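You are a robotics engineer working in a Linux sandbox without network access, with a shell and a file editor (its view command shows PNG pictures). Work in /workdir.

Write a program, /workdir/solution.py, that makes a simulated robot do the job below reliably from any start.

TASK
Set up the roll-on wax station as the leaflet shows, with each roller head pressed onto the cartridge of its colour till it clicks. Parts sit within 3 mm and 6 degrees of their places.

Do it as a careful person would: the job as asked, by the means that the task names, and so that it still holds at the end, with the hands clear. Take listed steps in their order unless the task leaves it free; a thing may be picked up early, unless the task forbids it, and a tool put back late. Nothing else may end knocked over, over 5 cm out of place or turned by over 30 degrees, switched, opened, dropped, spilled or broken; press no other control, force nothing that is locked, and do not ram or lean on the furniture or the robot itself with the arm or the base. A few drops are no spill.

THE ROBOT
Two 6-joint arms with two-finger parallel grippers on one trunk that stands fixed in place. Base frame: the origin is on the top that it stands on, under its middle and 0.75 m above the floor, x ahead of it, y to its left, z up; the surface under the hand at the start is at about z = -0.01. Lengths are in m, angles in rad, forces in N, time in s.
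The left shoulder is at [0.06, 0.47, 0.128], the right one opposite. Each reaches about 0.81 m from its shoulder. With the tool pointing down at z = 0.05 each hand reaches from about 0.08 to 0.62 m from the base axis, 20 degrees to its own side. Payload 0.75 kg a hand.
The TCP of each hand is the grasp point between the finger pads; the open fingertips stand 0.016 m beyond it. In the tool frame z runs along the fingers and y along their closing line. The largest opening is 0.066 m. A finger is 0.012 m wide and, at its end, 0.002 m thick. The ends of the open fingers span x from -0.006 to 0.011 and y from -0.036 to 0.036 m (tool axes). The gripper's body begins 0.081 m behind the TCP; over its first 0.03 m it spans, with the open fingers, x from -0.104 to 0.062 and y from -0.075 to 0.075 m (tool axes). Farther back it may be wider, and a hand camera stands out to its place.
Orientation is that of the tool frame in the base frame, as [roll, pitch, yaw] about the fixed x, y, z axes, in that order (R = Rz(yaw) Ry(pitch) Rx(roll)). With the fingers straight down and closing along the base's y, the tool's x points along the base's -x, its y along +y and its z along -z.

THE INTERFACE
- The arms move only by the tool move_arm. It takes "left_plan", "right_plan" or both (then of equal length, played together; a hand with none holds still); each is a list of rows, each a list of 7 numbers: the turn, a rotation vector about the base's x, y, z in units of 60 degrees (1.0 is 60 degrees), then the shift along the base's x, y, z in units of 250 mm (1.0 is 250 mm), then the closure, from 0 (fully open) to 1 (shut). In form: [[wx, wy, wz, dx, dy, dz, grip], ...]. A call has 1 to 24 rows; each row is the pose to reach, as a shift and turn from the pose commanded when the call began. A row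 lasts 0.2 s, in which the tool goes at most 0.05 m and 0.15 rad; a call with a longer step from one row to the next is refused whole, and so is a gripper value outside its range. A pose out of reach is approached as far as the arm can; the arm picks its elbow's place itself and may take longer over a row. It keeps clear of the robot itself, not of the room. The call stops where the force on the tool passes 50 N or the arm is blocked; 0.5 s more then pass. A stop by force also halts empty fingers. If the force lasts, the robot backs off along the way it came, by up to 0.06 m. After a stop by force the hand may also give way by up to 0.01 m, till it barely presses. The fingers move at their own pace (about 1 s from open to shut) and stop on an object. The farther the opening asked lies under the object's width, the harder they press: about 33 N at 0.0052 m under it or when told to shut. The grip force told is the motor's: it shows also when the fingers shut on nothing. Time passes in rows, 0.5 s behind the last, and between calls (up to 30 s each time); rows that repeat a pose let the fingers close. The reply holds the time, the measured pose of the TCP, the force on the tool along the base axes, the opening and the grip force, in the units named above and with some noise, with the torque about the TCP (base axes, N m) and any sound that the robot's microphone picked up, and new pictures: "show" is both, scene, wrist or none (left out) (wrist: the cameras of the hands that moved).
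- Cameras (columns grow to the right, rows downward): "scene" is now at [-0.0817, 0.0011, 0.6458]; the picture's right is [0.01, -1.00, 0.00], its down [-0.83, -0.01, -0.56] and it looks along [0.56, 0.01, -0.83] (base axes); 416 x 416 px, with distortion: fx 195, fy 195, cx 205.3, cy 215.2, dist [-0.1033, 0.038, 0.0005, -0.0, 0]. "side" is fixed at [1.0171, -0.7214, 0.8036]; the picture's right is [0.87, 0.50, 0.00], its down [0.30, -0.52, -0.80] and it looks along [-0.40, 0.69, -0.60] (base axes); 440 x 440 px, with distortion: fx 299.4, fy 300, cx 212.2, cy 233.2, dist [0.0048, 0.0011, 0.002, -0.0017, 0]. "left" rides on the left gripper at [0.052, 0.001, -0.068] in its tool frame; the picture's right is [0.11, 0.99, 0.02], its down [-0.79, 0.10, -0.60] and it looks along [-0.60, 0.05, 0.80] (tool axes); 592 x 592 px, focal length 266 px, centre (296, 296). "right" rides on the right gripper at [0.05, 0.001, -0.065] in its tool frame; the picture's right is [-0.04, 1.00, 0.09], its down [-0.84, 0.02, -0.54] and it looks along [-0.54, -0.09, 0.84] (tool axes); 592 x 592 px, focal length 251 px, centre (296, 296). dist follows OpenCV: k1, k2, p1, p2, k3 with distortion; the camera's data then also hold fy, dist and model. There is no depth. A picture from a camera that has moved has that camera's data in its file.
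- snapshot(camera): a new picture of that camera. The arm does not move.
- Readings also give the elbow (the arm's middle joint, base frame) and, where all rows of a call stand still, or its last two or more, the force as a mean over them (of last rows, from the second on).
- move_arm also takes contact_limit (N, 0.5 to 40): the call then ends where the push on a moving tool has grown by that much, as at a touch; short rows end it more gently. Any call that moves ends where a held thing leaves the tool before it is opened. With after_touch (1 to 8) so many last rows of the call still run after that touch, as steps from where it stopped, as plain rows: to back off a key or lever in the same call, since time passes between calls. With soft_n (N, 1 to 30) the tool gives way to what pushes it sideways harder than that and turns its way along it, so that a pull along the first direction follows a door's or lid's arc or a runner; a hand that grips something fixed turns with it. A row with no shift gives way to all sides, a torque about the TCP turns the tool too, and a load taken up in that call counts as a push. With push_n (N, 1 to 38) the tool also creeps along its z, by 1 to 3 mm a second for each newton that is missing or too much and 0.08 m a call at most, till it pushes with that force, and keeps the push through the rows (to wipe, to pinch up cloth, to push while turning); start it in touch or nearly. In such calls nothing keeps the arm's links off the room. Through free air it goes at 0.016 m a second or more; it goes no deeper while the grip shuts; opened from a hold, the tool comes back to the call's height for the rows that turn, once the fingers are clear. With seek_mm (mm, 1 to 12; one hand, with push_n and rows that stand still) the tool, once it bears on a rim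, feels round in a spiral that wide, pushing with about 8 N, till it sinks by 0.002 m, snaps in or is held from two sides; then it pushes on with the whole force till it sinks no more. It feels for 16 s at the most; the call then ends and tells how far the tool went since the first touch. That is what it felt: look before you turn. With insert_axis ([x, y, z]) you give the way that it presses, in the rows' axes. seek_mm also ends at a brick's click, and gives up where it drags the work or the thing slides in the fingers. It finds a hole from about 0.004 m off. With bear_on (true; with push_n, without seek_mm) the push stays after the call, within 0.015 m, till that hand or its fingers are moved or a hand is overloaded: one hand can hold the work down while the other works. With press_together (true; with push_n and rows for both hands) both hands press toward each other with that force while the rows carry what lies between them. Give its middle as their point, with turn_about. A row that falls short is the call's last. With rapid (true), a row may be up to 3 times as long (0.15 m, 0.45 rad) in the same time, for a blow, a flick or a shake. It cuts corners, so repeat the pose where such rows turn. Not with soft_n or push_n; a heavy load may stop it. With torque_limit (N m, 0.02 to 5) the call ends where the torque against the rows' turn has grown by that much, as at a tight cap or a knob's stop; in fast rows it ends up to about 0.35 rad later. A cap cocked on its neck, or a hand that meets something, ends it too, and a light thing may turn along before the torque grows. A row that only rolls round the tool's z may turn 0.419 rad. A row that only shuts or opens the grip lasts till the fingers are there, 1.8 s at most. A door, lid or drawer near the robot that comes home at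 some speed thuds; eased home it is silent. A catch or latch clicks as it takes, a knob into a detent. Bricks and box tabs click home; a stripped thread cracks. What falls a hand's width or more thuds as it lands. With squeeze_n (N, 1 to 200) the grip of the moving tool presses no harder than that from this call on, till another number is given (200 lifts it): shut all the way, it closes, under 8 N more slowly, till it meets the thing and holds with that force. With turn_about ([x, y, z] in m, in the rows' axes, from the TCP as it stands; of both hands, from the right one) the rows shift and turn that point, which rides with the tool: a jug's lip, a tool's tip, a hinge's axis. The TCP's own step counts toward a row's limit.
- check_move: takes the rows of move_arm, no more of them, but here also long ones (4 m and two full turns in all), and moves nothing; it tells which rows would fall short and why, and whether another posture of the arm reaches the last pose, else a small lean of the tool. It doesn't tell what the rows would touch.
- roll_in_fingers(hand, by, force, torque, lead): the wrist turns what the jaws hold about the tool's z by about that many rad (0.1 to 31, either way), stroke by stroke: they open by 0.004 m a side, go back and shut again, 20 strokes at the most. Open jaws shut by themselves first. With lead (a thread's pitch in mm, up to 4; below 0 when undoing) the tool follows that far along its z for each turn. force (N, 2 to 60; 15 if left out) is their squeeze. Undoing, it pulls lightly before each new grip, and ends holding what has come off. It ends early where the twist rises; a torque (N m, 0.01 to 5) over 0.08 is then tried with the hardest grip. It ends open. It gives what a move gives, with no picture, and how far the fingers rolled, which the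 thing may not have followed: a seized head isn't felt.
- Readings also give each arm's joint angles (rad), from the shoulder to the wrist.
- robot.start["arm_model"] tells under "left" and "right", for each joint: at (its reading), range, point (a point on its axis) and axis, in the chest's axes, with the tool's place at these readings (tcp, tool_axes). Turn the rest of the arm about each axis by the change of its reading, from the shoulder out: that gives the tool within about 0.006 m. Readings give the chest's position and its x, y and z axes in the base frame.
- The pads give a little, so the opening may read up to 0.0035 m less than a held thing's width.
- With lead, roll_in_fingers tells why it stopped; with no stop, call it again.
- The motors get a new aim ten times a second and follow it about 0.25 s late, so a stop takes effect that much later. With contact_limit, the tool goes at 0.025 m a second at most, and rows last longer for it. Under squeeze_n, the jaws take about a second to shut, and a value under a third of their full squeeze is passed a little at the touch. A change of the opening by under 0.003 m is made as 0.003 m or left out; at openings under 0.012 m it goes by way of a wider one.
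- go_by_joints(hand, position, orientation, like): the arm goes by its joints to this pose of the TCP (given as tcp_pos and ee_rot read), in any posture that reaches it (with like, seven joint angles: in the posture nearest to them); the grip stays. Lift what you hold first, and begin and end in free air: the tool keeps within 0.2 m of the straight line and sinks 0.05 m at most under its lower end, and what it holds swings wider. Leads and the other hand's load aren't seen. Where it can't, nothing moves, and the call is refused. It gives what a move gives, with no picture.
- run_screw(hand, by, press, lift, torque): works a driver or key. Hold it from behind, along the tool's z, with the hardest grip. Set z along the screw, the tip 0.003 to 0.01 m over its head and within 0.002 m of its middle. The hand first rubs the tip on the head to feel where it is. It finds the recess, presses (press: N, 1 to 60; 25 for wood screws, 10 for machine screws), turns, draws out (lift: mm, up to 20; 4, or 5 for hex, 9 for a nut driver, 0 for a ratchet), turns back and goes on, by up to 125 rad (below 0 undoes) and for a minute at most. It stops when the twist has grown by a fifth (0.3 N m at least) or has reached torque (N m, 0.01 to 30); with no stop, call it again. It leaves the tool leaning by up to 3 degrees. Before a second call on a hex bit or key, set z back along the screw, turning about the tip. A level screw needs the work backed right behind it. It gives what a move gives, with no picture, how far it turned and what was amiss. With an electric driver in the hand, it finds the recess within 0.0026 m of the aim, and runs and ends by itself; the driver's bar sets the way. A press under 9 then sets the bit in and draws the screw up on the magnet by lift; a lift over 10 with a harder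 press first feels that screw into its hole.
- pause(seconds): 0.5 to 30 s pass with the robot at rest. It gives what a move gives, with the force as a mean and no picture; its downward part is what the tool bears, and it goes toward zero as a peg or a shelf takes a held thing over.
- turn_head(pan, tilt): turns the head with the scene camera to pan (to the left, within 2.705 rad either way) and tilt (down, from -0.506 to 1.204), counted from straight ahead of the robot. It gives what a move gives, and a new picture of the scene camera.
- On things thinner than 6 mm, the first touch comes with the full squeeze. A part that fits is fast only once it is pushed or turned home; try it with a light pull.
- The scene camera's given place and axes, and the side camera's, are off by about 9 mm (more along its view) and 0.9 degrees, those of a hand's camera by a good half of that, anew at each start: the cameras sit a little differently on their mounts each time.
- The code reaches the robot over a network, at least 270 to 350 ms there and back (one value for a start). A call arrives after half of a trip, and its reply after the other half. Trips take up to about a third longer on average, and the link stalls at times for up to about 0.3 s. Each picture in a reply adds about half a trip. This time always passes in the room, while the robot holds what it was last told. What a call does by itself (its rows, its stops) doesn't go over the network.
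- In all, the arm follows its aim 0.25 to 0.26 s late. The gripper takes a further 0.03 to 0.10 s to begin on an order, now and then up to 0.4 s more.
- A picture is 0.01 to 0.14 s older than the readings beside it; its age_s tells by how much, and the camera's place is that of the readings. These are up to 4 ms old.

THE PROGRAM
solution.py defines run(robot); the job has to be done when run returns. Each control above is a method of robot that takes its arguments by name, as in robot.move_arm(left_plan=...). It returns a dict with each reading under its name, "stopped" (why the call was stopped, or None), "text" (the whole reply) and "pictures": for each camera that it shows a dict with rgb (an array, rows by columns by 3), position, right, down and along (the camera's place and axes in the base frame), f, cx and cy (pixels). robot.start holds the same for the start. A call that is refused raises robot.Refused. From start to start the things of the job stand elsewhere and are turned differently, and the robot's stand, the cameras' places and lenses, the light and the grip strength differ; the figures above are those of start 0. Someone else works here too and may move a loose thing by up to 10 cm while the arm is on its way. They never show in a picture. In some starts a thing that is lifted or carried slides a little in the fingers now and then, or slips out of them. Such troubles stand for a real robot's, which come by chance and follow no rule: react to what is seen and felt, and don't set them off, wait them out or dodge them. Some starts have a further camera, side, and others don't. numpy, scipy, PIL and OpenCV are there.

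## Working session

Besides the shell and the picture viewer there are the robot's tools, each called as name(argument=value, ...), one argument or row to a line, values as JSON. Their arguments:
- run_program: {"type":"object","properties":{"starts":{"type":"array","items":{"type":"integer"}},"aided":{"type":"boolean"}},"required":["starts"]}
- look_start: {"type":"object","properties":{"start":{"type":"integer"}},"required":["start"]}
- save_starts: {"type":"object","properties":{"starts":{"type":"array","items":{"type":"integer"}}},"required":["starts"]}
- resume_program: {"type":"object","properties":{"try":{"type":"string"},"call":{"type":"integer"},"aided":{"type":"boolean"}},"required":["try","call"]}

Start 0 reads:
time: 0.0
left_tcp_pos: [0.3608, 0.3008, 0.2613]
left_ee_rot: [3.131, -0.018, 3.138]
left_wrist_force: [-0.4, 1.2, 0.0]
left_moment: [0.01, -0.01, 0.02]
left_grip_width: 0.066
left_grasp_force: 0.0
left_joint angles: [0.511, -0.028, 0.0, 1.494, 0.0, 1.698, 0.508]
left_elbow: [0.1038, 0.445, 0.43]
right_tcp_pos: [0.3939, -0.4706, 0.2014]
right_ee_rot: [-3.142, -0.023, 3.133]
right_wrist_force: [-0.1, 0.2, -0.1]
right_moment: [0.04, 0.0, 0.02]
right_grip_width: 0.066
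right_grasp_force: 0.1
right_joint angles: [-0.002, -0.065, 0.0, 1.737, 0.0, 1.492, 0.005]
right_elbow: [0.1, -0.4701, 0.4309]
chest position: [-0.0001, -0.0, 0.128]
chest axes: [[1.0, 0.0, 0.0], [0.0, 1.0, 0.0], [0.0, 0.0, 1.0]]
head pan, tilt: [0.014, 0.976]
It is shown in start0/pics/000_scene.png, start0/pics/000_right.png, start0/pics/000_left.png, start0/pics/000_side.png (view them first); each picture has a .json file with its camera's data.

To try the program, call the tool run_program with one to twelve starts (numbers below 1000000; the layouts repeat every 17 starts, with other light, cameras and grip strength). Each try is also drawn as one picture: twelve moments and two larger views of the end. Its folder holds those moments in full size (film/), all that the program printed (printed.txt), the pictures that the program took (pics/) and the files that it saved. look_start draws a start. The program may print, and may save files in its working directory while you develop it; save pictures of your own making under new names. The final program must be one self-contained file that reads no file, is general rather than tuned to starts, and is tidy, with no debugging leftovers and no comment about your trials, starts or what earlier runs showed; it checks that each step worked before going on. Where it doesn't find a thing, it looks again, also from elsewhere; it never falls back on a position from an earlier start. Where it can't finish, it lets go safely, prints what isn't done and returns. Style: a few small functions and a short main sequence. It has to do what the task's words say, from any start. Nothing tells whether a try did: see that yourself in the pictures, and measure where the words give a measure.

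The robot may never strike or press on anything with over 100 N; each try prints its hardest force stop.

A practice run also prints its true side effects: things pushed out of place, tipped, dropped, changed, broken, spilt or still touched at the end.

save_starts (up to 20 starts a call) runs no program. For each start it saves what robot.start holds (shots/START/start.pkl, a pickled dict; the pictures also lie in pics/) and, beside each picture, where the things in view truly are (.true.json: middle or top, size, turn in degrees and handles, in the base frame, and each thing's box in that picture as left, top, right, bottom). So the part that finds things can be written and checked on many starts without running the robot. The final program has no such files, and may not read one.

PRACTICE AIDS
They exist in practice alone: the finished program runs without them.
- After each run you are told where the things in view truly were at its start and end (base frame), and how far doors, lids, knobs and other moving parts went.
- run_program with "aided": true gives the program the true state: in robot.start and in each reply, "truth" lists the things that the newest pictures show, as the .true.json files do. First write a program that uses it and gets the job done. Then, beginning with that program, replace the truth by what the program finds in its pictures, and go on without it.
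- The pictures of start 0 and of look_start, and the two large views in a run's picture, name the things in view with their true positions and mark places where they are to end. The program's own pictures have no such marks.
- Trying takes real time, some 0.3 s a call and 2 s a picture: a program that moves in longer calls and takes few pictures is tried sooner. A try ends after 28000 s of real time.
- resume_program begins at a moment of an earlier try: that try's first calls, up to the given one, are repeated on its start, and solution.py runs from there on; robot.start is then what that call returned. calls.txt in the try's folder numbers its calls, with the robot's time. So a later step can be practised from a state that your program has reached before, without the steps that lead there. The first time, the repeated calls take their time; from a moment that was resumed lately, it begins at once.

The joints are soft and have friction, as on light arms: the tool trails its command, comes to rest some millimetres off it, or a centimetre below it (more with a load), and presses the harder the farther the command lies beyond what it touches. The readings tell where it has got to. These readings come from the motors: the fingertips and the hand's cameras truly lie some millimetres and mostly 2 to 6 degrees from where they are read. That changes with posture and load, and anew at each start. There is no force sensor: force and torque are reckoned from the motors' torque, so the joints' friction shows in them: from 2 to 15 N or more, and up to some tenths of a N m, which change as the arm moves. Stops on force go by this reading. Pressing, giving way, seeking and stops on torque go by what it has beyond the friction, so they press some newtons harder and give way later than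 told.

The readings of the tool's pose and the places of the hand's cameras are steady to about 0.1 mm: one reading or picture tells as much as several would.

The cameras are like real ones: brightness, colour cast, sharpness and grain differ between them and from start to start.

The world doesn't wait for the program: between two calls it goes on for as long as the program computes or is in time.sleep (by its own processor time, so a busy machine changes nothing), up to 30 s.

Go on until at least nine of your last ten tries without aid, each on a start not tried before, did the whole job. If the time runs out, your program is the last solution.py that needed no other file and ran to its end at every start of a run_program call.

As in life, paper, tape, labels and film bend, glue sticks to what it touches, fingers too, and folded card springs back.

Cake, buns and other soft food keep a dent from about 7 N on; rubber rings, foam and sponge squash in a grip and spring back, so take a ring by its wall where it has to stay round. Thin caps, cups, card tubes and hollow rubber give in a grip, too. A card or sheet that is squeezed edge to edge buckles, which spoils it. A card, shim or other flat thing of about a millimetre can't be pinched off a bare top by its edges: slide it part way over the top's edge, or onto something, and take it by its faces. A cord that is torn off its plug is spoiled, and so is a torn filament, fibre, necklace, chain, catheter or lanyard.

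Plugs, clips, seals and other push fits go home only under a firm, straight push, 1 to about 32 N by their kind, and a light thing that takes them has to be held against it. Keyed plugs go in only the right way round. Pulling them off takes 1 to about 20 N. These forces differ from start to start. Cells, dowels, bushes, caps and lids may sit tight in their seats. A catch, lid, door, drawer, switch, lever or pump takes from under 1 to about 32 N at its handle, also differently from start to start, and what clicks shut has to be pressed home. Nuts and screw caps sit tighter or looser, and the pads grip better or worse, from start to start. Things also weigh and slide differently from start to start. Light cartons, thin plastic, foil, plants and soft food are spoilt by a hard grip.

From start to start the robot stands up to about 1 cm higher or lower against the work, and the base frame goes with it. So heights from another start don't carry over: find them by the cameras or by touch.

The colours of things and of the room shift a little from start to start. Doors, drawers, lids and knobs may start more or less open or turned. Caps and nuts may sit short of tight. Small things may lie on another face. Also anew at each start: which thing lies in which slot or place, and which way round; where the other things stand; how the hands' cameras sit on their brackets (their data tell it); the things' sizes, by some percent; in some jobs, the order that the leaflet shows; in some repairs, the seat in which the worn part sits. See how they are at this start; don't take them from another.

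```bash
cd /workdir; ls -laR . | head -50; cat start0/pics/*.json; nproc; free -g
```

```text
.:
total 16
drwxr-xr-x  4 agent agent 4096 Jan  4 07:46 .
drwxr-xr-x 22 root  root  4096 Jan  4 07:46 ..
drwxr-xr-x  2 agent agent 4096 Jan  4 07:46 pics
drwxr-xr-x  3 agent agent 4096 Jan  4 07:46 start0

./pics:
total 8
drwxr-xr-x 2 agent agent 4096 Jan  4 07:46 .
drwxr-xr-x 4 agent agent 4096 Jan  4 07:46 ..

./start0:
total 12
drwxr-xr-x 3 agent agent 4096 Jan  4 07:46 .
drwxr-xr-x 4 agent agent 4096 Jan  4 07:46 ..
drwxr-xr-x 2 agent agent 4096 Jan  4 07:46 pics

./start0/pics:
total 1608
drwxr-xr-x 2 agent agent   4096 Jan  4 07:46 .
drwxr-xr-x 3 agent agent   4096 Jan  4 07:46 ..
-rw-r--r-- 1 agent agent    197 Jan  1  1970 000_left.json
-rw-r--r-- 1 agent agent 515355 Jan  1  1970 000_left.png
-rw-r--r-- 1 agent agent    200 Jan  1  1970 000_right.json
-rw-r--r-- 1 agent agent 495851 Jan  1  1970 000_right.png
-rw-r--r-- 1 agent agent    273 Jan  1  1970 000_scene.json
-rw-r--r-- 1 agent agent 271938 Jan  1  1970 000_scene.png
-rw-r--r-- 1 agent agent    271 Jan  1  1970 000_side.json
-rw-r--r-- 1 agent agent 330953 Jan  1  1970 000_side.png
{"position": [0.3106, 0.3012, 0.3298], "right": [-0.105, 0.9944, -0.0107], "down": [0.8013, 0.091, 0.5912], "along": [0.5889, 0.0535, -0.8065], "f": 266.0, "cx": 296.0, "cy": 296.0, "age_s": 0.131}{"position": [0.3448, -0.4696, 0.2673], "right": [0.0424, 0.9951, -0.0889], "down": [0.8522, 0.0104, 0.5232], "along": [0.5216, -0.0979, -0.8476], "f": 250.6, "cx": 296.0, "cy": 296.0, "age_s": 0.127}{"position": [-0.0817, 0.0011, 0.6458], "right": [0.0144, -0.9999, 0.0], "down": [-0.8284, -0.012, -0.5599], "along": [0.5599, 0.0081, -0.8285], "f": 195.0, "cx": 205.3, "cy": 215.2, "fy": 195.0, "dist": [-0.1033, 0.038, 0.0005, -0.0, 0], "model":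 "radial", "age_s": 0.128}{"position": [1.0171, -0.7214, 0.8036], "right": [0.8678, 0.497, 0.0], "down": [0.299, -0.5221, -0.7988], "along": [-0.397, 0.6932, -0.6016], "f": 299.4, "cx": 212.2, "cy": 233.2, "fy": 300.0, "dist": [0.0048, 0.0011, 0.002, -0.0017, 0], "model": "radial", "age_s": 0.11}2
               total        used        free      shared  buff/cache   available
Mem:               3           0           3           0           0           3
Swap:              0           0           0
```

View /workdir/start0/pics/000_scene.png

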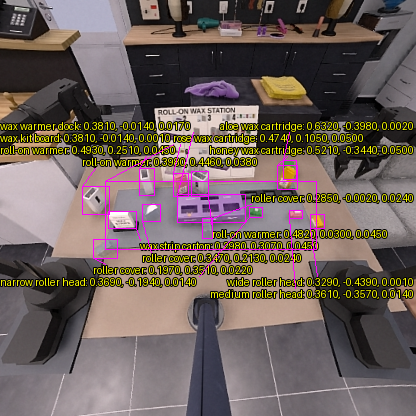

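View /workdir/start0/pics/000_right.png

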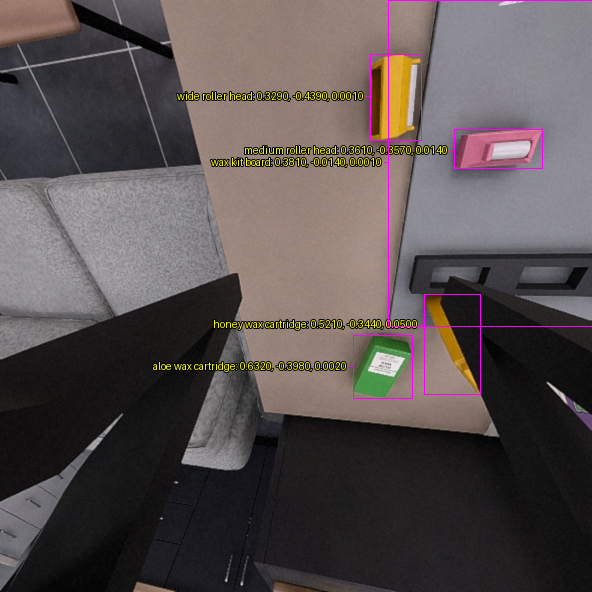

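View /workdir/start0/pics/000_left.png

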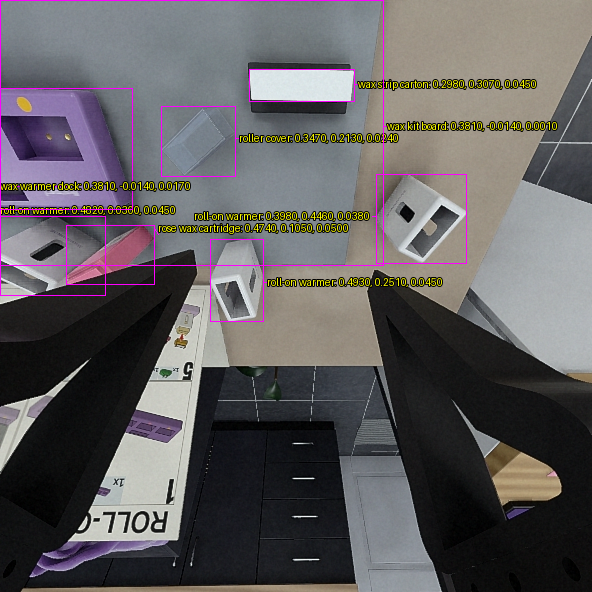

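View /workdir/start0/pics/000_side.png

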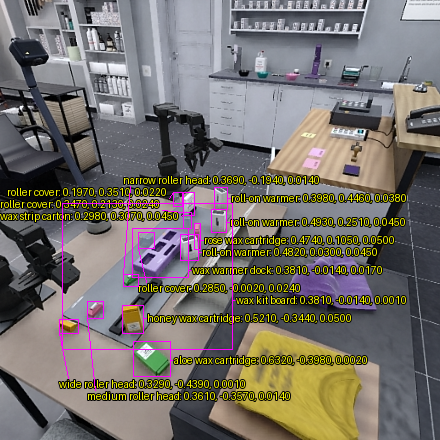

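save_starts(
  starts=[0,1,2,3,4,5,6,7,8,9,10,11,12,13,14,15,16,17,18,19],
)

```text
shots/0: start.pkl, pics/000_scene.true.json, pics/000_right.true.json, pics/000_left.true.json, pics/000_side.true.json
shots/1: start.pkl, pics/000_scene.true.json, pics/000_right.true.json, pics/000_left.true.json, pics/000_side.true.json
shots/2: start.pkl, pics/000_scene.true.json, pics/000_right.true.json, pics/000_left.true.json, pics/000_side.true.json
shots/3: start.pkl, pics/000_scene.true.json, pics/000_right.true.json, pics/000_left.true.json, pics/000_side.true.json
shots/4: start.pkl, pics/000_scene.true.json, pics/000_right.true.json, pics/000_left.true.json, pics/000_side.true.json
shots/5: start.pkl, pics/000_scene.true.json, pics/000_right.true.json, pics/000_left.true.json, pics/000_side.true.json
shots/6: start.pkl, pics/000_scene.true.json, pics/000_right.true.json, pics/000_left.true.json, pics/000_side.true.json
shots/7: start.pkl, pics/000_scene.true.json, pics/000_right.true.json, pics/000_left.true.json, pics/000_side.true.json
shots/8: start.pkl, pics/000_scene.true.json, pics/000_right.true.json, pics/000_left.true.json, pics/000_side.true.json
shots/9: start.pkl, pics/000_scene.true.json, pics/000_right.true.json, pics/000_left.true.json, pics/000_side.true.json
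shots/10: start.pkl, pics/000_scene.true.json, pics/000_right.true.json, pics/000_left.true.json, pics/000_side.true.json
shots/11: start.pkl, pics/000_scene.true.json, pics/000_right.true.json, pics/000_left.true.json, pics/000_side.true.json
shots/12: start.pkl, pics/000_scene.true.json, pics/000_right.true.json, pics/000_left.true.json, pics/000_side.true.json
shots/13: start.pkl, pics/000_scene.true.json, pics/000_right.true.json, pics/000_left.true.json, pics/000_side.true.json
shots/14: start.pkl, pics/000_scene.true.json, pics/000_right.true.json, pics/000_left.true.json, pics/000_side.true.json
shots/15: start.pkl, pics/000_scene.true.json, pics/000_right.true.json, pics/000_left.true.json, pics/000_side.true.json
shots/16: start.pkl, pics/000_scene.true.json, pics/000_right.true.json, pics/000_left.true.json, pics/000_side.true.json
shots/17: start.pkl, pics/000_scene.true.json, pics/000_right.true.json, pics/000_left.true.json, pics/000_side.true.json
shots/18: start.pkl, pics/000_scene.true.json, pics/000_right.true.json, pics/000_left.true.json, pics/000_side.true.json
shots/19: start.pkl, pics/000_scene.true.json, pics/000_right.true.json, pics/000_left.true.json, pics/000_side.true.json
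```

```bash
cd /workdir; ls -R shots/0 shots/1; cat shots/0/pics/000_scene.true.json; echo; python3 -c "
import pickle
d=pickle.load(open('shots/0/start.pkl','rb'))
for k,v in d.items():
    if k=='pictures':
        for c,p in v.items(): print(c,{a:(b if a!='rgb' else b.shape) for a,b in p.items()})
    else: print(k,v)
"; python3 -V; pip list 2>/dev/null; which gcc g++ cc
```

```text
shots/0:
pics
start.pkl

shots/0/pics:
000_left.json
000_left.png
000_left.true.json
000_right.json
000_right.png
000_right.true.json
000_scene.json
000_scene.png
000_scene.true.json
000_side.json
000_side.png
000_side.true.json

shots/1:
pics
start.pkl

shots/1/pics:
000_left.json
000_left.png
000_left.true.json
000_right.json
000_right.png
000_right.true.json
000_scene.json
000_scene.png
000_scene.true.json
000_side.json
000_side.png
000_side.true.json
{"time_s": 0.0, "things": [{"name": "wax strip carton", "centre": [0.298, 0.307, 0.045], "size": [0.072, 0.017, 0.095], "yaw": 95.0, "tilt": 0, "foot_top_z": [-0.002, 0.093], "box": [108, 211, 136, 228]}, {"name": "roll-on warmer", "centre": [0.398, 0.446, 0.038], "size": [0.062, 0.036, 0.095], "yaw": 159.0, "tilt": 0, "foot_top_z": [-0.01, 0.085], "box": [82, 186, 109, 214]}, {"name": "honey wax cartridge", "centre": [0.521, -0.344, 0.05], "size": [0.049, 0.023, 0.104], "yaw": 42.0, "tilt": 0, "foot_top_z": [-0.002, 0.102], "box": [277, 165, 297, 189]}, {"name": "roller cover", "centre": [0.347, 0.213, 0.024], "size": [0.056, 0.03, 0.053], "yaw": 130.0, "tilt": 0, "foot_top_z": [-0.002, 0.051], "box": [142, 204, 160, 221]}, {"name": "roll-on warmer", "centre": [0.493, 0.251, 0.045], "size": [0.062, 0.036, 0.095], "yaw": -163.0, "tilt": 0, "foot_top_z": [-0.002, 0.093], "box": [139, 168, 154, 195]}, {"name": "rose wax cartridge", "centre":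 [0.474, 0.105, 0.05], "size": [0.049, 0.023, 0.104], "yaw": -60.0, "tilt": 0, "foot_top_z": [-0.002, 0.102], "box": [173, 173, 188, 196]}, {"name": "roller cover", "centre": [0.197, 0.351, 0.022], "size": [0.056, 0.03, 0.053], "yaw": 127.0, "tilt": 13, "foot_top_z": [-0.01, 0.054], "box": [93, 239, 117, 258]}, {"name": "roll-on warmer", "centre": [0.482, 0.03, 0.045], "size": [0.062, 0.036, 0.095], "yaw": 54.0, "tilt": 0, "foot_top_z": [-0.002, 0.093], "box": [191, 171, 208, 196]}, {"name": "aloe wax cartridge", "centre": [0.632, -0.398, 0.002], "size": [0.049, 0.023, 0.104], "yaw": 81.0, "tilt": 90, "foot_top_z": [-0.01, 0.013], "box": [283, 160, 296, 179]}, {"name": "roller cover", "centre": [0.285, -0.002, 0.024], "size": [0.056, 0.03, 0.053], "yaw": 7.0, "tilt": 0, "foot_top_z": [-0.002, 0.051], "box": [202, 218, 212, 238]}, {"name": "wide roller head", "centre": [0.329, -0.439, 0.001], "size": [0.049, 0.023, 0.031], "yaw": -172.0, "tilt": 109, "foot_top_z": [-0.015, 0.017], "box": [310, 214, 324, 228]}, {"name": "medium roller head", "centre": [0.361, -0.357, 0.014], "size": [0.049, 0.023, 0.031], "yaw": 95.0, "tilt": 0, "foot_top_z": [-0.002, 0.029], "box": [289, 210, 302, 218]}, {"name": "narrow roller head", "centre": [0.369, -0.194, 0.014], "size": [0.049, 0.023, 0.031], "yaw": 78.0, "tilt": 0, "foot_top_z": [-0.002, 0.029], "box": [249, 207, 262, 217]}, {"name": "wax warmer dock", "centre": [0.381, -0.014, 0.017], "size": [0.259, 0.106, 0.038], "yaw": -85.0, "tilt": 0, "foot_top_z": [-0.002, 0.036], "box": [177, 194, 245, 222]}, {"name": "wax kit board", "centre": [0.381, -0.014, 0.001], "size": [0.794, 0.284, 0.021], "yaw": -85.0, "tilt": 0, "foot_top_z": [-0.01, 0.011], "box": [105, 181, 316, 249]}]}
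stopped None
text time: 0.0
left_tcp_pos: [0.3608, 0.3008, 0.2613]
left_ee_rot: [3.131, -0.018, 3.138]
left_wrist_force: [-0.4, 1.2, 0.0]
left_moment: [0.01, -0.01, 0.02]
left_grip_width: 0.066
left_grasp_force: 0.0
left_joint angles: [0.511, -0.028, 0.0, 1.494, 0.0, 1.698, 0.508]
left_elbow: [0.1038, 0.445, 0.43]
right_tcp_pos: [0.3939, -0.4706, 0.2014]
right_ee_rot: [-3.142, -0.023, 3.133]
right_wrist_force: [-0.1, 0.2, -0.1]
right_moment: [0.04, 0.0, 0.02]
right_grip_width: 0.066
right_grasp_force: 0.1
right_joint angles: [-0.002, -0.065, 0.0, 1.737, 0.0, 1.492, 0.005]
right_elbow: [0.1, -0.4701, 0.4309]
chest position: [-0.0001, -0.0, 0.128]
chest axes: [[1.0, 0.0, 0.0], [0.0, 1.0, 0.0], [0.0, 0.0, 1.0]]
head pan, tilt: [0.014, 0.976]
time 0.0
left_tcp_pos [0.3608, 0.3008, 0.2613]
left_ee_rot [3.131, -0.018, 3.138]
left_wrist_force [-0.4, 1.2, 0.0]
left_moment [0.01, -0.01, 0.02]
left_grip_width 0.066
left_grasp_force 0.0
left_joint angles [0.511, -0.028, 0.0, 1.494, 0.0, 1.698, 0.508]
left_elbow [0.1038, 0.445, 0.43]
right_tcp_pos [0.3939, -0.4706, 0.2014]
right_ee_rot [-3.142, -0.023, 3.133]
right_wrist_force [-0.1, 0.2, -0.1]
right_moment [0.04, 0.0, 0.02]
right_grip_width 0.066
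right_grasp_force 0.1
right_joint angles [-0.002, -0.065, 0.0, 1.737, 0.0, 1.492, 0.005]
right_elbow [0.1, -0.4701, 0.4309]
chest position [-0.0001, -0.0, 0.128]
chest axes [[1.0, 0.0, 0.0], [0.0, 1.0, 0.0], [0.0, 0.0, 1.0]]
head pan, tilt [0.014, 0.976]
scene {'position': array([-0.0817,  0.0011,  0.6458]), 'right': array([ 0.0144, -0.9999,  0.    ]), 'down': array([-0.8284, -0.012 , -0.5599]), 'along': array([ 0.5599,  0.0081, -0.8285]), 'f': 195.0, 'cx': 205.3, 'cy': 215.2, 'fy': 195.0, 'dist': array([-0.1033,  0.038 ,  0.0005, -0.    ,  0.    ]), 'model': 'radial', 'age_s': 0.128, 'rgb': (416, 416, 3)}
right {'position': array([ 0.3448, -0.4696,  0.2673]), 'right': array([ 0.0424,  0.9951, -0.0889]), 'down': array([0.8522, 0.0104, 0.5232]), 'along': array([ 0.5216, -0.0979, -0.8476]), 'f': 250.6, 'cx': 296.0, 'cy': 296.0, 'age_s': 0.127, 'rgb': (592, 592, 3)}
left {'position': array([0.3106, 0.3012, 0.3298]), 'right': array([-0.105 ,  0.9944, -0.0107]), 'down': array([0.8013, 0.091 , 0.5912]), 'along': array([ 0.5889,  0.0535, -0.8065]), 'f': 266.0, 'cx': 296.0, 'cy': 296.0, 'age_s': 0.131, 'rgb': (592, 592, 3)}
side {'position': array([ 1.0171, -0.7214,  0.8036]), 'right': array([0.8678, 0.497 , 0.    ]), 'down': array([ 0.299 , -0.5221, -0.7988]), 'along': array([-0.397 ,  0.6932, -0.6016]), 'f': 299.4, 'cx': 212.2, 'cy': 233.2, 'fy': 300.0, 'dist': array([ 0.0048,  0.0011,  0.002 , -0.0017,  0.    ]), 'model': 'radial', 'age_s': 0.11, 'rgb': (440, 440, 3)}
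arm_model {'left': {'at': [0.51225, -0.02827, 0.0, 1.494, -0.00035, 1.69751, 0.50807], 'range': [[-3.05433, 3.05433], [-1.81514, 1.22173], [0.0, 0.0], [0.03491, 3.10669], [-3.05433, 3.05433], [-1.8326, 2.19911], [-3.05433, 3.05433]], 'point': [[0.06, 0.47, -0.048], [0.06, 0.47, 0.0], [0.06, 0.47, 0.0], [0.1045, 0.445, 0.3016], [0.2779, 0.3475, 0.3226], [0.3646, 0.2988, 0.3331], [0.3626, 0.2999, 0.2283]], 'axis': [[0.0, 0.0, -1.0], [0.4901, 0.8717, 0.0], [0.0, 0.0, 0.0], [0.4901, 0.8717, 0.0], [-0.8669, 0.4874, -0.1048], [0.4901, 0.8717, 0.0003], [0.0187, -0.0108, 0.9998]], 'slides': [False, False, False, False, False, False, False], 'tcp': [0.3609, 0.3009, 0.1334], 'tool_axes': [[-0.9998, 0.0032, 0.0179], [0.0034, 0.9999, 0.0107], [-0.0179, 0.0108, -0.9998]]}, 'right': {'at': [-0.00209, -0.0651, 0.0, 1.73678, 0.00035, 1.49261, 0.00524], 'range': [[-3.05433, 3.05433], [-1.81514, 1.22173], [0.0, 0.0], [0.03491, 3.10669], [-3.05433, 3.05433], [-1.8326, 2.19911], [-3.05433, 3.05433]], 'point': [[0.06, -0.47, -0.048], [0.06, -0.47, 0.0], [0.06, -0.47, 0.0], [0.0999, -0.4701, 0.3033], [0.2989, -0.4705, 0.2831], [0.3984, -0.4707, 0.273], [0.396, -0.4706, 0.1683]], 'axis': [[0.0, 0.0, 1.0], [0.002, 1.0, 0.0], [0.0, 0.0, 0.0], [0.002, 1.0, 0.0], [0.9949, -0.002, -0.1008], [0.0021, 1.0, 0.0003], [-0.0228, 0.0004, -0.9997]], 'slides': [False, False, False, False, False, False, False], 'tcp': [0.3939, -0.4706, 0.0733], 'tool_axes': [[-0.9997, 0.008, 0.022], [0.008, 1.0, 0.0002], [-0.022, 0.0004, -0.9998]]}}
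Python 3.13.15which: no gcc in (/usr/local/sbin:/usr/local/bin:/usr/sbin:/usr/bin:/sbin:/bin)
which: no g++ in (/usr/local/sbin:/usr/local/bin:/usr/sbin:/usr/bin:/sbin:/bin)
which: no cc in (/usr/local/sbin:/usr/local/bin:/usr/sbin:/usr/bin:/sbin:/bin)
```

```bash
cd /workdir; mkdir -p v; python3 -c "
import cv2,numpy as np
ims=[cv2.resize(cv2.imread(f'shots/{s}/pics/000_scene.png')[80:290,50:370],None,fx=3,fy=3,interpolation=cv2.INTER_CUBIC) for s in range(4)]
cv2.imwrite('v/a.png',np.vstack([np.hstack(ims[:2]),np.hstack(ims[2:])]))
"
```

```text
(no output)
```

View /workdir/v/a.png

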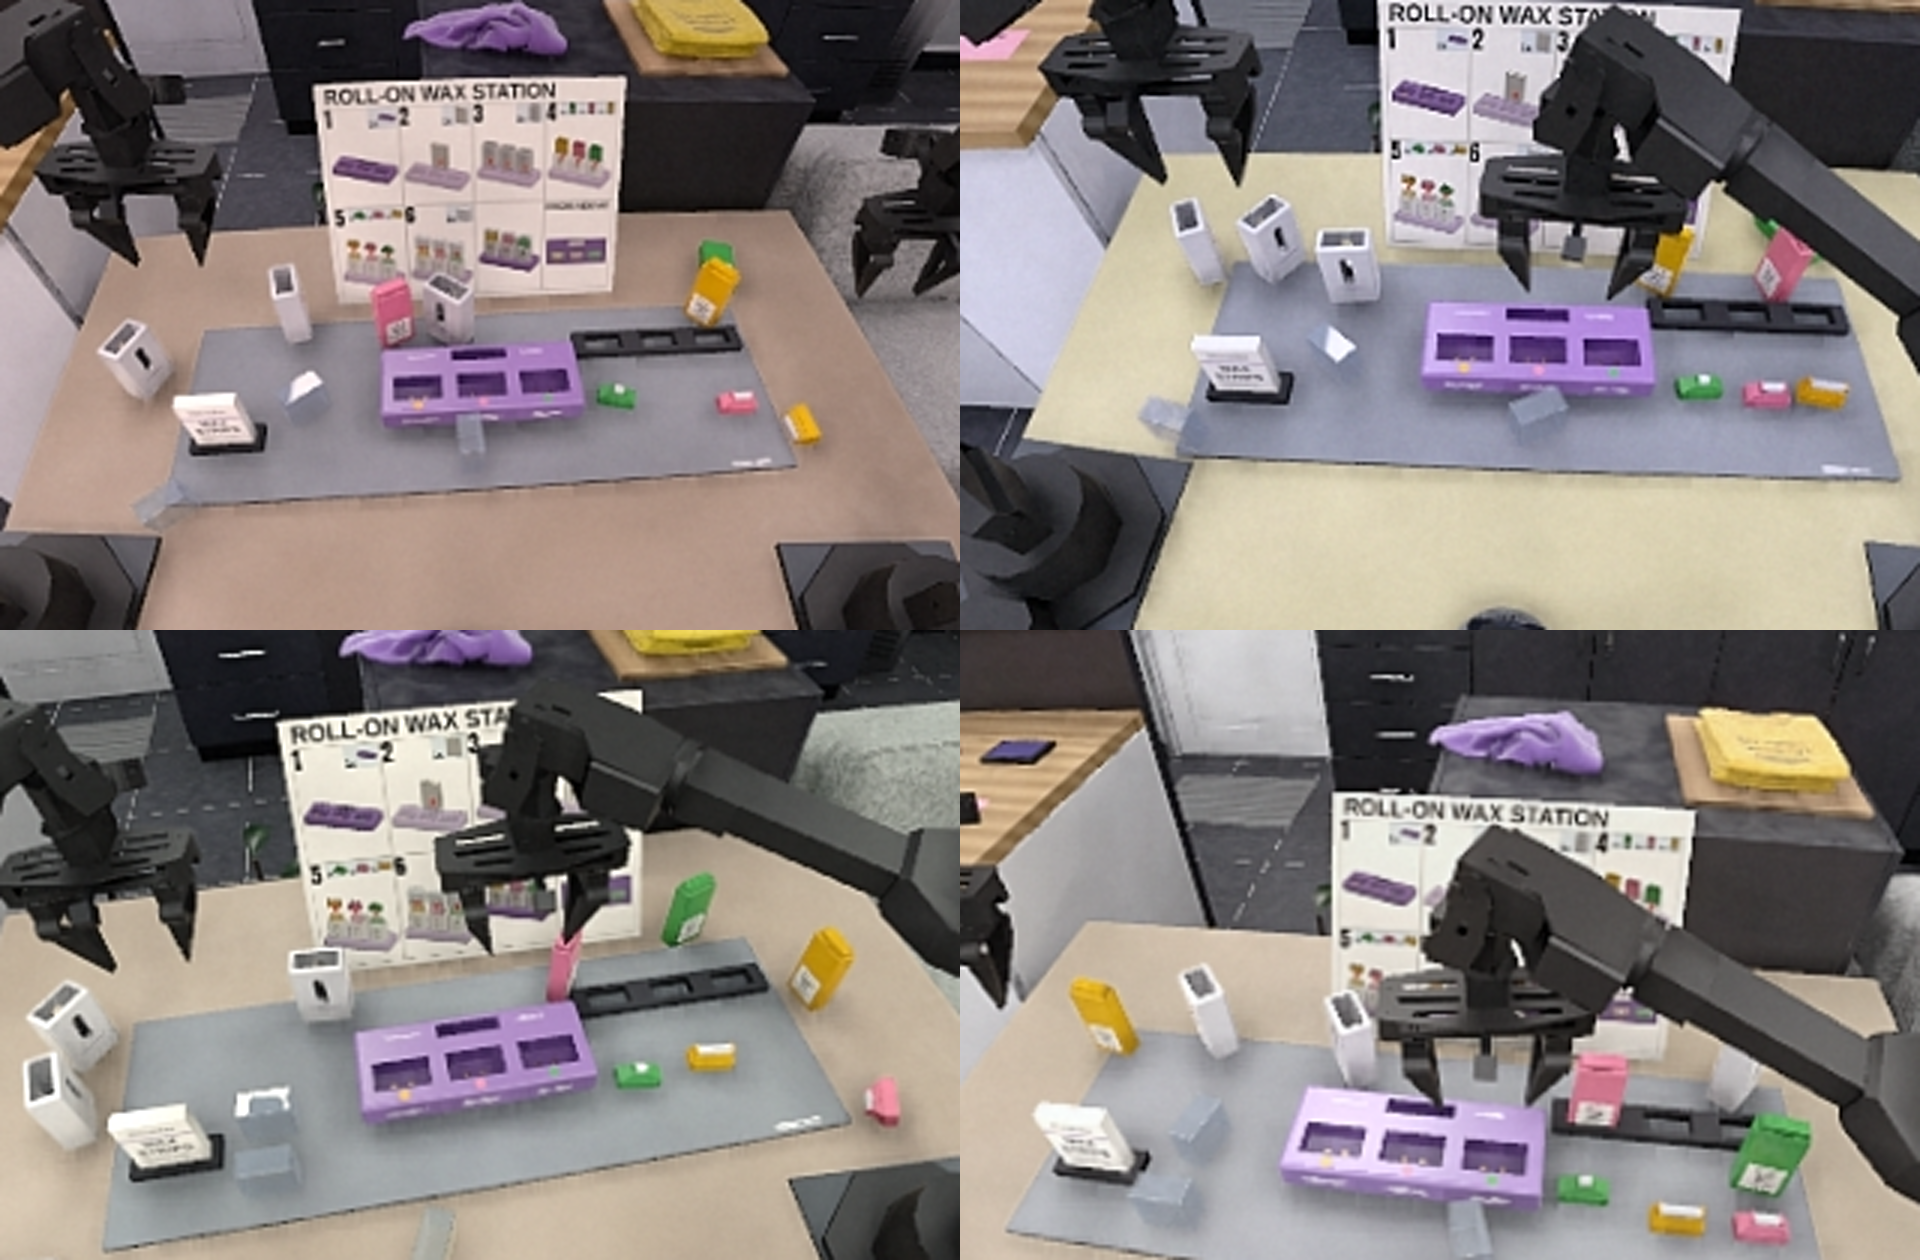

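```bash
cd /workdir; tail -n +131 /tmp/all.txt | grep -v -e leaflet -e "kit board" | awk '{ if ($1=="START") print; else {gsub(/\[0\.[0-9]+, 0\.0[0-9]+, 0\.[0-9]+\] -?[0-9]+\.0 [0-9]+ \[/,"&"); print}}' | sed -e 's/ wax cartridge//; s/ roller head//; s/roll-on //; s/roller //; s/  */ /g' | python3 -c "
import sys,re
for l in sys.stdin:
    if l.startswith('START'): print(); print(l.strip()); continue
    m=re.match(r' (.*?) (\[.*?\]) (\[.*?\]) (\S+) (\S+)',l)
    print(m[1],m[2].replace(' ',''),m[4][:-2],('T'+m[5]) if m[5]!='0' else '',m[3] if 'dock' in m[1] else '',end='; ')
"
```

```text
wax strip carton [0.324,0.302,0.05] 88  ; wax warmer dock [0.374,-0.038,0.021] -92  [0.269, 0.11, 0.039]; wide [0.317,-0.306,0.017] 88  ; 
START 8 [0.314, 0.1621, 0.2272] [0.2776, -0.0719, 0.2509] [-0.042, 0.829] ['scene', 'right', 'left', 'side']
aloe [0.52,-0.404,0.058] 31  ; honey [0.482,-0.161,0.058] -130  ; medium [0.326,-0.221,0.021] 106  ; narrow [0.33,-0.4,0.021] 91  ; warmer [0.418,0.406,0.05] -110 T9 ; warmer [0.45,-0.016,0.053] -109  ; warmer [0.54,0.271,0.015] -117 T90 ; cover [0.215,-0.094,0.032] 96  ; cover [0.217,0.19,0.032] -84  ; cover [0.286,0.21,0.032] 93  ; rose [0.4,-0.375,0.058] -105  ; wax strip carton [0.25,0.296,0.053] 96  ; wax warmer dock [0.341,-0.032,0.024] -84  [0.266, 0.109, 0.039]; wide [0.334,-0.455,0.009] -177 T86 ; 
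START 9 [0.2878, 0.2064, 0.3071] [0.2819, -0.0549, 0.2613] [-0.175, 0.817] ['scene', 'right', 'left', 'side']
aloe [0.492,-0.32,0.055] 38  ; honey [0.474,-0.124,0.055] -98  ; medium [0.319,-0.199,0.019] 87  ; narrow [0.33,-0.338,0.019] 94  ; warmer [0.42,0.289,0.05] 169  ; warmer [0.505,0.093,0.05] 38  ; warmer [0.525,0.317,0.05] -89  ; cover [0.214,-0.047,0.022] 85  ; cover [0.288,0.201,0.03] -93  ; cover [0.348,0.189,0.03] -4  ; rose [0.376,-0.269,0.055] 168  ; wax strip carton [0.334,0.295,0.05] 87  ; wax warmer dock [0.374,-0.026,0.022] -93  [0.253, 0.103, 0.037]; wide [0.213,-0.454,0.007] 102 T109 ; 
START 10 [0.2928, 0.1991, 0.3011] [0.3419, -0.078, 0.2198] [-0.051, 1.094] ['scene', 'right', 'left', 'side']
aloe [0.603,-0.415,0.002] 77 T90 ; honey [0.393,-0.44,0.052] -103  ; medium [0.338,-0.405,0.014] -84  ; narrow [0.344,-0.242,0.014] -80  ; warmer [0.36,0.343,0.047] 129  ; warmer [0.478,0.06,0.047] 68  ; warmer [0.496,0.36,0.047] 94  ; cover [0.197,-0.061,0.022] -43 T8 ; cover [0.26,0.181,0.026] -88  ; cover [0.339,0.189,0.026] 145  ; rose [0.475,-0.108,0.052] 157  ; wax strip carton [0.301,0.286,0.047] 92  ; wax warmer dock [0.371,-0.052,0.018] -88  [0.27, 0.11, 0.039]; wide [0.344,-0.33,0.014] -81  ; 
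START 11 [0.3151, 0.1611, 0.2883] [0.336, -0.1006, 0.2193] [-0.164, 1.082] ['scene', 'right', 'left', 'side']
aloe [0.388,-0.478,0.042] 82  ; honey [0.451,-0.329,0.05] -74  ; medium [0.213,-0.457,0.001] -139 T109 ; narrow [0.288,-0.301,0.014] -92  ; warmer [0.469,-0.032,0.045] -110  ; warmer [0.504,0.228,0.045] -176  ; warmer [0.61,0.314,0.008] -95 T90 ; cover [0.137,-0.071,0.017] -168  ; cover [0.278,0.201,0.024] -96  ; cover [0.351,0.185,0.024] -96  ; rose [0.523,-0.139,0.037] 84 T38 ; wax strip carton [0.33,0.296,0.045] 84  ; wax warmer dock [0.355,-0.035,0.017] -96  [0.26, 0.106, 0.038]; wide [0.297,-0.202,0.014] -102  ; 
START 12 [0.3192, 0.2702, 0.2266] [0.2858, -0.0194, 0.224] [-0.044, 0.948] ['scene', 'right', 'left', 'side']
aloe [0.477,-0.231,0.057] -101  ; honey [0.477,-0.299,0.057] 139  ; medium [0.283,-0.47,0.011] -105 T90 ; narrow [0.317,-0.229,0.019] -91  ; warmer [0.445,0.14,0.052] 54  ; warmer [0.497,0.207,0.052] -147  ; warmer [0.523,0.303,0.05] -50 T13 ; cover [0.151,0.025,0.022] -44  ; cover [0.303,0.407,0.027] 48 T9 ; cover [0.328,0.151,0.03] 147  ; rose [0.36,-0.286,0.057] -93  ; wax strip carton [0.3,0.308,0.052] 90  ; wax warmer dock [0.357,-0.036,0.022] -90  [0.273, 0.111, 0.04]; wide [0.308,-0.319,0.019] -91  ; 
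START 13 [0.2871, 0.3053, 0.3002] [0.348, -0.0474, 0.2278] [-0.031, 0.794] ['scene', 'right', 'left', 'side']
aloe [0.333,-0.356,0.06] -82  ; honey [0.431,-0.345,0.06] -39  ; medium [0.282,-0.34,0.023] 81  ; narrow [0.29,-0.171,0.023] 96  ; warmer [0.393,0.257,0.055] 174  ; warmer [0.452,0.05,0.055] 101  ; warmer [0.501,0.377,0.055] -110  ; cover [0.223,-0.028,0.034] 51  ; cover [0.248,0.245,0.034] -94  ; cover [0.322,0.247,0.034] -114  ; rose [0.458,0.125,0.06] -169  ; wax strip carton [0.298,0.344,0.055] 86  ; wax warmer dock [0.333,0.007,0.026] -94  [0.265, 0.108, 0.039]; wide [0.25,-0.432,0.01] -19 T109 ; 
START 14 [0.2719, 0.2278, 0.3187] [0.348, -0.0424, 0.2243] [-0.094, 0.96] ['scene', 'right', 'left', 'side']
aloe [0.43,-0.319,0.056] -173  ; honey [0.369,-0.471,0.008] 143 T90 ; medium [0.275,-0.188,0.02] 89  ; narrow [0.262,-0.321,0.02] -104  ; warmer [0.394,0.251,0.052] -172  ; warmer [0.474,0.284,0.052] 131  ; warmer [0.477,0.04,0.052] 82  ; cover [0.241,0.095,0.031] 14  ; cover [0.266,0.237,0.031] -97  ; cover [0.332,0.229,0.031] -87  ; rose [0.446,-0.108,0.056] -116  ; wax strip carton [0.321,0.331,0.052] 83  ; wax warmer dock [0.338,-0.002,0.023] -97  [0.262, 0.107, 0.038]; wide [0.259,-0.257,0.02] 83  ; 
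START 15 [0.2924, 0.2004, 0.3074] [0.3357, -0.1062, 0.2503] [-0.206, 1.019] ['scene', 'right', 'left', 'side']
aloe [0.436,-0.177,0.056] -115  ; honey [0.431,-0.43,0.056] 74  ; medium [0.238,-0.495,0.008] -17 T109 ; narrow [0.29,-0.313,0.02] -97  ; warmer [0.416,0.226,0.052] 19  ; warmer [0.45,0.028,0.052] -85  ; warmer [0.486,0.283,0.052] 129  ; cover [0.182,0.028,0.029] 154 T10 ; cover [0.248,0.168,0.031] -93  ; cover [0.319,0.168,0.031] -137  ; rose [0.316,-0.418,0.056] -139  ; wax strip carton [0.295,0.264,0.052] 87  ; wax warmer dock [0.335,-0.059,0.024] -93  [0.254, 0.104, 0.037]; wide [0.285,-0.222,0.02] -103  ; 
START 16 [0.3937, 0.3499, 0.2599] [0.348, -0.0421, 0.224] [-0.077, 0.942] ['scene', 'right', 'left', 'side']
aloe [0.456,-0.438,0.047] -65  ; honey [0.579,-0.272,0.02] 7 T90 ; medium [0.309,-0.464,0.007] -14 T109 ; narrow [0.329,-0.184,0.019] 110  ; warmer [0.323,0.271,0.05] -113  ; warmer [0.432,0.301,0.05] -50  ; warmer [0.436,-0.012,0.05] -75  ; cover [0.215,0.03,0.03] -95  ; cover [0.215,0.192,0.03] -83  ; cover [0.289,0.21,0.03] -54  ; rose [0.469,-0.138,0.055] 42  ; wax strip carton [0.244,0.294,0.05] 97  ; wax warmer dock [0.338,-0.016,0.022] -83  [0.253, 0.103, 0.037]; wide [0.328,-0.291,0.019] 95  ; 
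START 17 [0.3115, 0.2798, 0.2415] [0.3931, -0.6155, 0.239] [0.014, 0.953] ['scene', 'right', 'left', 'side']
aloe [0.628,-0.396,0.002] 90 T90 ; honey [0.521,-0.345,0.05] 42  ; medium [0.361,-0.357,0.014] 95  ; narrow [0.369,-0.194,0.014] 78  ; warmer [0.399,0.446,0.038] 158  ; warmer [0.482,0.03,0.045] 54  ; warmer [0.494,0.251,0.045] -163  ; cover [0.197,0.351,0.022] 127 T13 ; cover [0.285,-0.002,0.024] 7  ; cover [0.347,0.213,0.024] 130  ; rose [0.474,0.105,0.05] -60  ; wax strip carton [0.298,0.307,0.045] 95  ; wax warmer dock [0.381,-0.014,0.017] -85  [0.259, 0.106, 0.038]; wide [0.329,-0.439,0.001] -172 T109 ; 
START 18 [0.2903, 0.302, 0.2778] [0.3947, -0.4688, 0.202] [0.08, 0.953] ['scene', 'right', 'left', 'side']
aloe [0.603,-0.337,0.007] -72 T90 ; honey [0.481,-0.145,0.056] 64  ; medium [0.326,-0.268,0.019] 95  ; narrow [0.327,-0.191,0.019] 99  ; warmer [0.424,0.233,0.051] -81  ; warmer [0.448,0.442,0.044] 30  ; warmer [0.456,0.341,0.051] -30  ; cover [0.197,0.383,0.03] -100  ; cover [0.256,-0.009,0.03] 120  ; cover [0.308,0.227,0.03] 55  ; rose [0.492,-0.293,0.056] 21  ; wax strip carton [0.265,0.322,0.051] 95  ; wax warmer dock [0.351,-0.002,0.023] -85  [0.262, 0.107, 0.038]; wide [0.336,-0.333,0.019] 85  ; 
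START 19 [0.2768, 0.2221, 0.3018] [0.2785, -0.0701, 0.2542] [-0.098, 1.009] ['scene', 'right', 'left', 'side']
aloe [0.521,-0.364,0.047] 112  ; honey [0.397,-0.481,0.047] -168  ; medium [0.237,-0.495,0.007] 158 T109 ; narrow [0.299,-0.238,0.019] 87  ; warmer [0.319,0.373,0.042] -162  ; warmer [0.417,0.382,0.042] -33  ; warmer [0.439,0.102,0.05] -91  ; cover [0.136,0.0,0.022] -19  ; cover [0.224,0.155,0.03] -86  ; cover [0.288,0.16,0.03] 94  ; rose [0.437,-0.18,0.055] -29  ; wax strip carton [0.259,0.255,0.05] 94  ; wax warmer dock [0.335,-0.06,0.022] -86  [0.254, 0.104, 0.037]; wide [0.313,-0.325,0.019] 86  ; 
```

look_start(
  start=8,
)

```text
time: 0.0
left_tcp_pos: [0.314, 0.1621, 0.2272]
left_ee_rot: [3.126, -0.016, 3.136]
left_wrist_force: [0.3, 0.6, 0.2]
left_moment: [0.0, -0.02, 0.01]
left_grip_width: 0.066
left_grasp_force: 0.2
left_joint angles: [0.88, 0.148, 0.0, 1.386, 0.002, 1.63, 0.874]
left_elbow: [0.1261, 0.39, 0.4159]
right_tcp_pos: [0.2776, -0.0719, 0.2509]
right_ee_rot: [-3.123, -0.012, -3.133]
right_wrist_force: [0.4, 0.5, -0.4]
right_moment: [0.01, -0.01, 0.02]
right_grip_width: 0.066
right_grasp_force: 0.1
right_joint angles: [1.07, 0.377, 0.0, 0.974, 0.002, 1.813, 1.061]
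right_elbow: [0.139, -0.3249, 0.385]
chest position: [0.0001, -0.0001, 0.1281]
chest axes: [[1.0, -0.0004, 0.0], [0.0004, 1.0, 0.0], [0.0, 0.0, 1.0]]
head pan, tilt: [-0.042, 0.829]
pictures: runs/002_start8/pics/000_scene.png, runs/002_start8/pics/000_right.png, runs/002_start8/pics/000_left.png, runs/002_start8/pics/000_side.png
```

```bash
cd /workdir; cat > solution.py <<'E'
import numpy as np, pickle, time, os, sys
from scipy.spatial.transform import Rotation as Rot
import cv2
def run(robot):
    st=robot.start
    print(os.getcwd(), os.cpu_count(), [a for a in dir(robot) if not a.startswith('_')])
    print(st.get('truth'))
    last=[st]
    def pose(h): 
        r=last[0]; return np.array(r[h+'_tcp_pos']),Rot.from_euler('xyz',r[h+'_ee_rot'])
    def go(h,p,R,g=0,**k):
        p0,R0=pose(h); d=np.array(p)-p0; w=(R*R0.inv()).as_rotvec()
        n=int(max(np.linalg.norm(d)/0.04,np.linalg.norm(w)/0.13))+1
        rows=[list(w*i/n/np.radians(60))+list(d*i/n/0.25)+[g] for i in range(1,n+1)]
        t=time.time()
        last[0]=robot.move_arm(**{h+'_plan':rows},**k)
        print('goal',p,R.as_euler('xyz'),time.time()-t);print(last[0]['text'])
    def snap(c):
        t=time.time()
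        r=robot.snapshot(camera=c); print('snap',time.time()-t,r.keys(),r['text'])
    D=Rot.from_matrix(np.diag([-1,1,-1.]))
    pitch=lambda a: Rot.from_euler('y',-a,degrees=True)
    yaw=lambda a: Rot.from_euler('z',a,degrees=True)
    go('left',[0.45,0.10,0.27],yaw(-10)*pitch(60)*D); snap('left')
    go('left',[0.48,0.10,0.20],yaw(-10)*pitch(60)*D); snap('left')
    go('left',[0.36,0.33,0.25],D); 
    go('right',[0.4,-0.3,0.27],yaw(10)*pitch(30)*D); 
    go('right',[0.52,-0.1,0.27],yaw(5)*pitch(65)*D); snap('right')
    go('right',[0.53,-0.12,0.15],yaw(5)*pitch(55)*D); snap('right')
    go('right',[0.53,-0.03,0.17],yaw(10)*pitch(50)*D); snap('right')
    go('right',[0.40,-0.03,0.17],yaw(5)*pitch(0)*D); snap('right')
    go('right',[0.40,-0.03,0.10],yaw(5)*pitch(0)*D); snap('right')
    snap('scene')
E
```

```text
(no output)
```

run_program(
  starts=[0],
  aided=true,
)

```text
start 0: the program ran to its end; ended at 22 s after 17 calls; force stops 0; side effects: none; picture: runs/003_start0/film.png
truly, at the start (base frame, m): wax strip carton middle [0.298, 0.307, 0.045], turned 95.0 degrees; roll-on warmer middle [0.398, 0.446, 0.038], turned 159.0 degrees; honey wax cartridge middle [0.521, -0.344, 0.05], turned 42.0 degrees; roller cover middle [0.347, 0.213, 0.024], turned 130.0 degrees; roll-on warmer middle [0.493, 0.251, 0.045], turned -163.0 degrees; rose wax cartridge middle [0.474, 0.105, 0.05], turned -60.0 degrees; roller cover middle [0.197, 0.351, 0.022], turned 127.0 degrees; roll-on warmer middle [0.482, 0.03, 0.045], turned 54.0 degrees; aloe wax cartridge middle [0.632, -0.398, 0.002], turned 81.0 degrees; roller cover middle [0.285, -0.002, 0.024], turned 7.0 degrees; wide roller head middle [0.329, -0.439, 0.001], turned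 -172.0 degrees; medium roller head middle [0.361, -0.357, 0.014], turned 95.0 degrees; narrow roller head middle [0.369, -0.194, 0.014], turned 78.0 degrees; wax warmer dock middle [0.381, -0.014, 0.017], turned -85.0 degrees; wax kit board middle [0.381, -0.014, 0.001], turned -85.0 degrees
truly, at the end (base frame, m): wax strip carton middle [0.298, 0.307, 0.045], turned 95.0 degrees; roll-on warmer middle [0.398, 0.446, 0.038], turned 159.0 degrees; honey wax cartridge middle [0.521, -0.344, 0.05], turned 42.0 degrees; roller cover middle [0.347, 0.213, 0.024], turned 130.0 degrees; roll-on warmer middle [0.493, 0.251, 0.045], turned -163.0 degrees; rose wax cartridge middle [0.474, 0.105, 0.05], turned -60.0 degrees; roller cover middle [0.197, 0.351, 0.022], turned 127.0 degrees; roll-on warmer middle [0.482, 0.03, 0.045], turned 54.0 degrees; aloe wax cartridge middle [0.632, -0.398, 0.002], turned 81.0 degrees; roller cover middle [0.285, -0.002, 0.024], turned 7.0 degrees; wide roller head middle [0.329, -0.439, 0.001], turned -172.0 degrees; medium roller head middle [0.361, -0.357, 0.014], turned 95.0 degrees; narrow roller head middle [0.369, -0.194, 0.014], turned 78.0 degrees; wax warmer dock middle [0.381, -0.014, 0.017], turned -85.0 degrees; wax kit board middle [0.381, -0.014, 0.001], turned -85.0 degrees; wax station leaflet middle [0.656, -0.002, 0.123], turned -86.0 degrees
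 0.864, 1.07]
right_elbow: [0.198, -0.2949, 0.337]
right joints allow a turn about the tool's z of: [1.92, -4.014]
chest position: [-0.0001, -0.0, 0.128]
chest axes: [[1.0, 0.0, 0.0], [0.0, 1.0, 0.0], [0.0, 0.0, 1.0]]
head pan, tilt: [0.014, 0.976]
snap 0.8231604099273682 dict_keys(['stopped', 'text', 'taken', 'truth', 'pictures']) taken
goal [0.4, -0.03, 0.17] [-3.14159265  0.         -3.05432619] 1.848890781402588
time: 18.4
left_tcp_pos: [0.361, 0.33, 0.2447]
left_ee_rot: [3.126, -0.016, -3.137]
left_wrist_force: [-0.5, -0.5, -2.2]
left_moment: [0.0, -0.01, 0.08]
left_grip_width: 0.066
left_grasp_force: 0.0
left_joint angles: [0.44, -0.075, 0.0, 1.604, -0.007, 1.635, 0.443]
left_elbow: [0.0931, 0.454, 0.432]
right_tcp_pos: [0.4073, -0.0273, 0.1728]
right_ee_rot: [-3.14, 0.064, -3.056]
right_wrist_force: [-1.4, -3.1, 0.3]
right_moment: [0.0, -0.04, 0.05]
right_grip_width: 0.066
right_grasp_force: 0.0
right_joint angles: [0.923, 0.925, 0.0, 0.267, -0.051, 1.906, 0.819]
right_elbow: [0.226, -0.2501, 0.261]
right hand out of reach, approached as far as the arm can: row 7 (row 7: the arm is stretched; short by 0.008 m and 0.07 rad)
right joints allow a turn about the tool's z of: [2.094, -3.84]
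chest position: [-0.0001, -0.0, 0.128]
chest axes: [[1.0, 0.0, 0.0], [0.0, 1.0, 0.0], [0.0, 0.0, 1.0]]
head pan, tilt: [0.014, 0.976]
snap 0.9544599056243896 dict_keys(['stopped', 'text', 'taken', 'truth', 'pictures']) taken
goal [0.4, -0.03, 0.1] [-3.14159265  0.         -3.05432619] 1.7261674404144287
time: 20.6
left_tcp_pos: [0.361, 0.33, 0.2447]
left_ee_rot: [3.126, -0.016, -3.137]
left_wrist_force: [0.7, -0.8, -1.7]
left_moment: [0.01, -0.06, 0.02]
left_grip_width: 0.066
left_grasp_force: 0.0
left_joint angles: [0.44, -0.075, 0.0, 1.604, -0.007, 1.635, 0.443]
left_elbow: [0.0931, 0.454, 0.432]
right_tcp_pos: [0.3958, -0.0296, 0.0901]
right_ee_rot: [-3.131, -0.009, -3.047]
right_wrist_force: [0.6, 3.0, -0.6]
right_moment: [-0.02, -0.06, -0.01]
right_grip_width: 0.066
right_grasp_force: 0.0
right_joint angles: [0.92, 0.799, 0.0, 0.787, 0.0, 1.569, 0.824]
right_elbow: [0.216, -0.2661, 0.2941]
right joints allow a turn about the tool's z of: [2.094, -3.84]
chest position: [-0.0001, -0.0, 0.128]
chest axes: [[1.0, 0.0, 0.0], [0.0, 1.0, 0.0], [0.0, 0.0, 1.0]]
head pan, tilt: [0.014, 0.976]
snap 0.8956634998321533 dict_keys(['stopped', 'text', 'taken', 'truth', 'pictures']) taken
snap 0.9005370140075684 dict_keys(['stopped', 'text', 'taken', 'truth', 'pictures']) taken
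```

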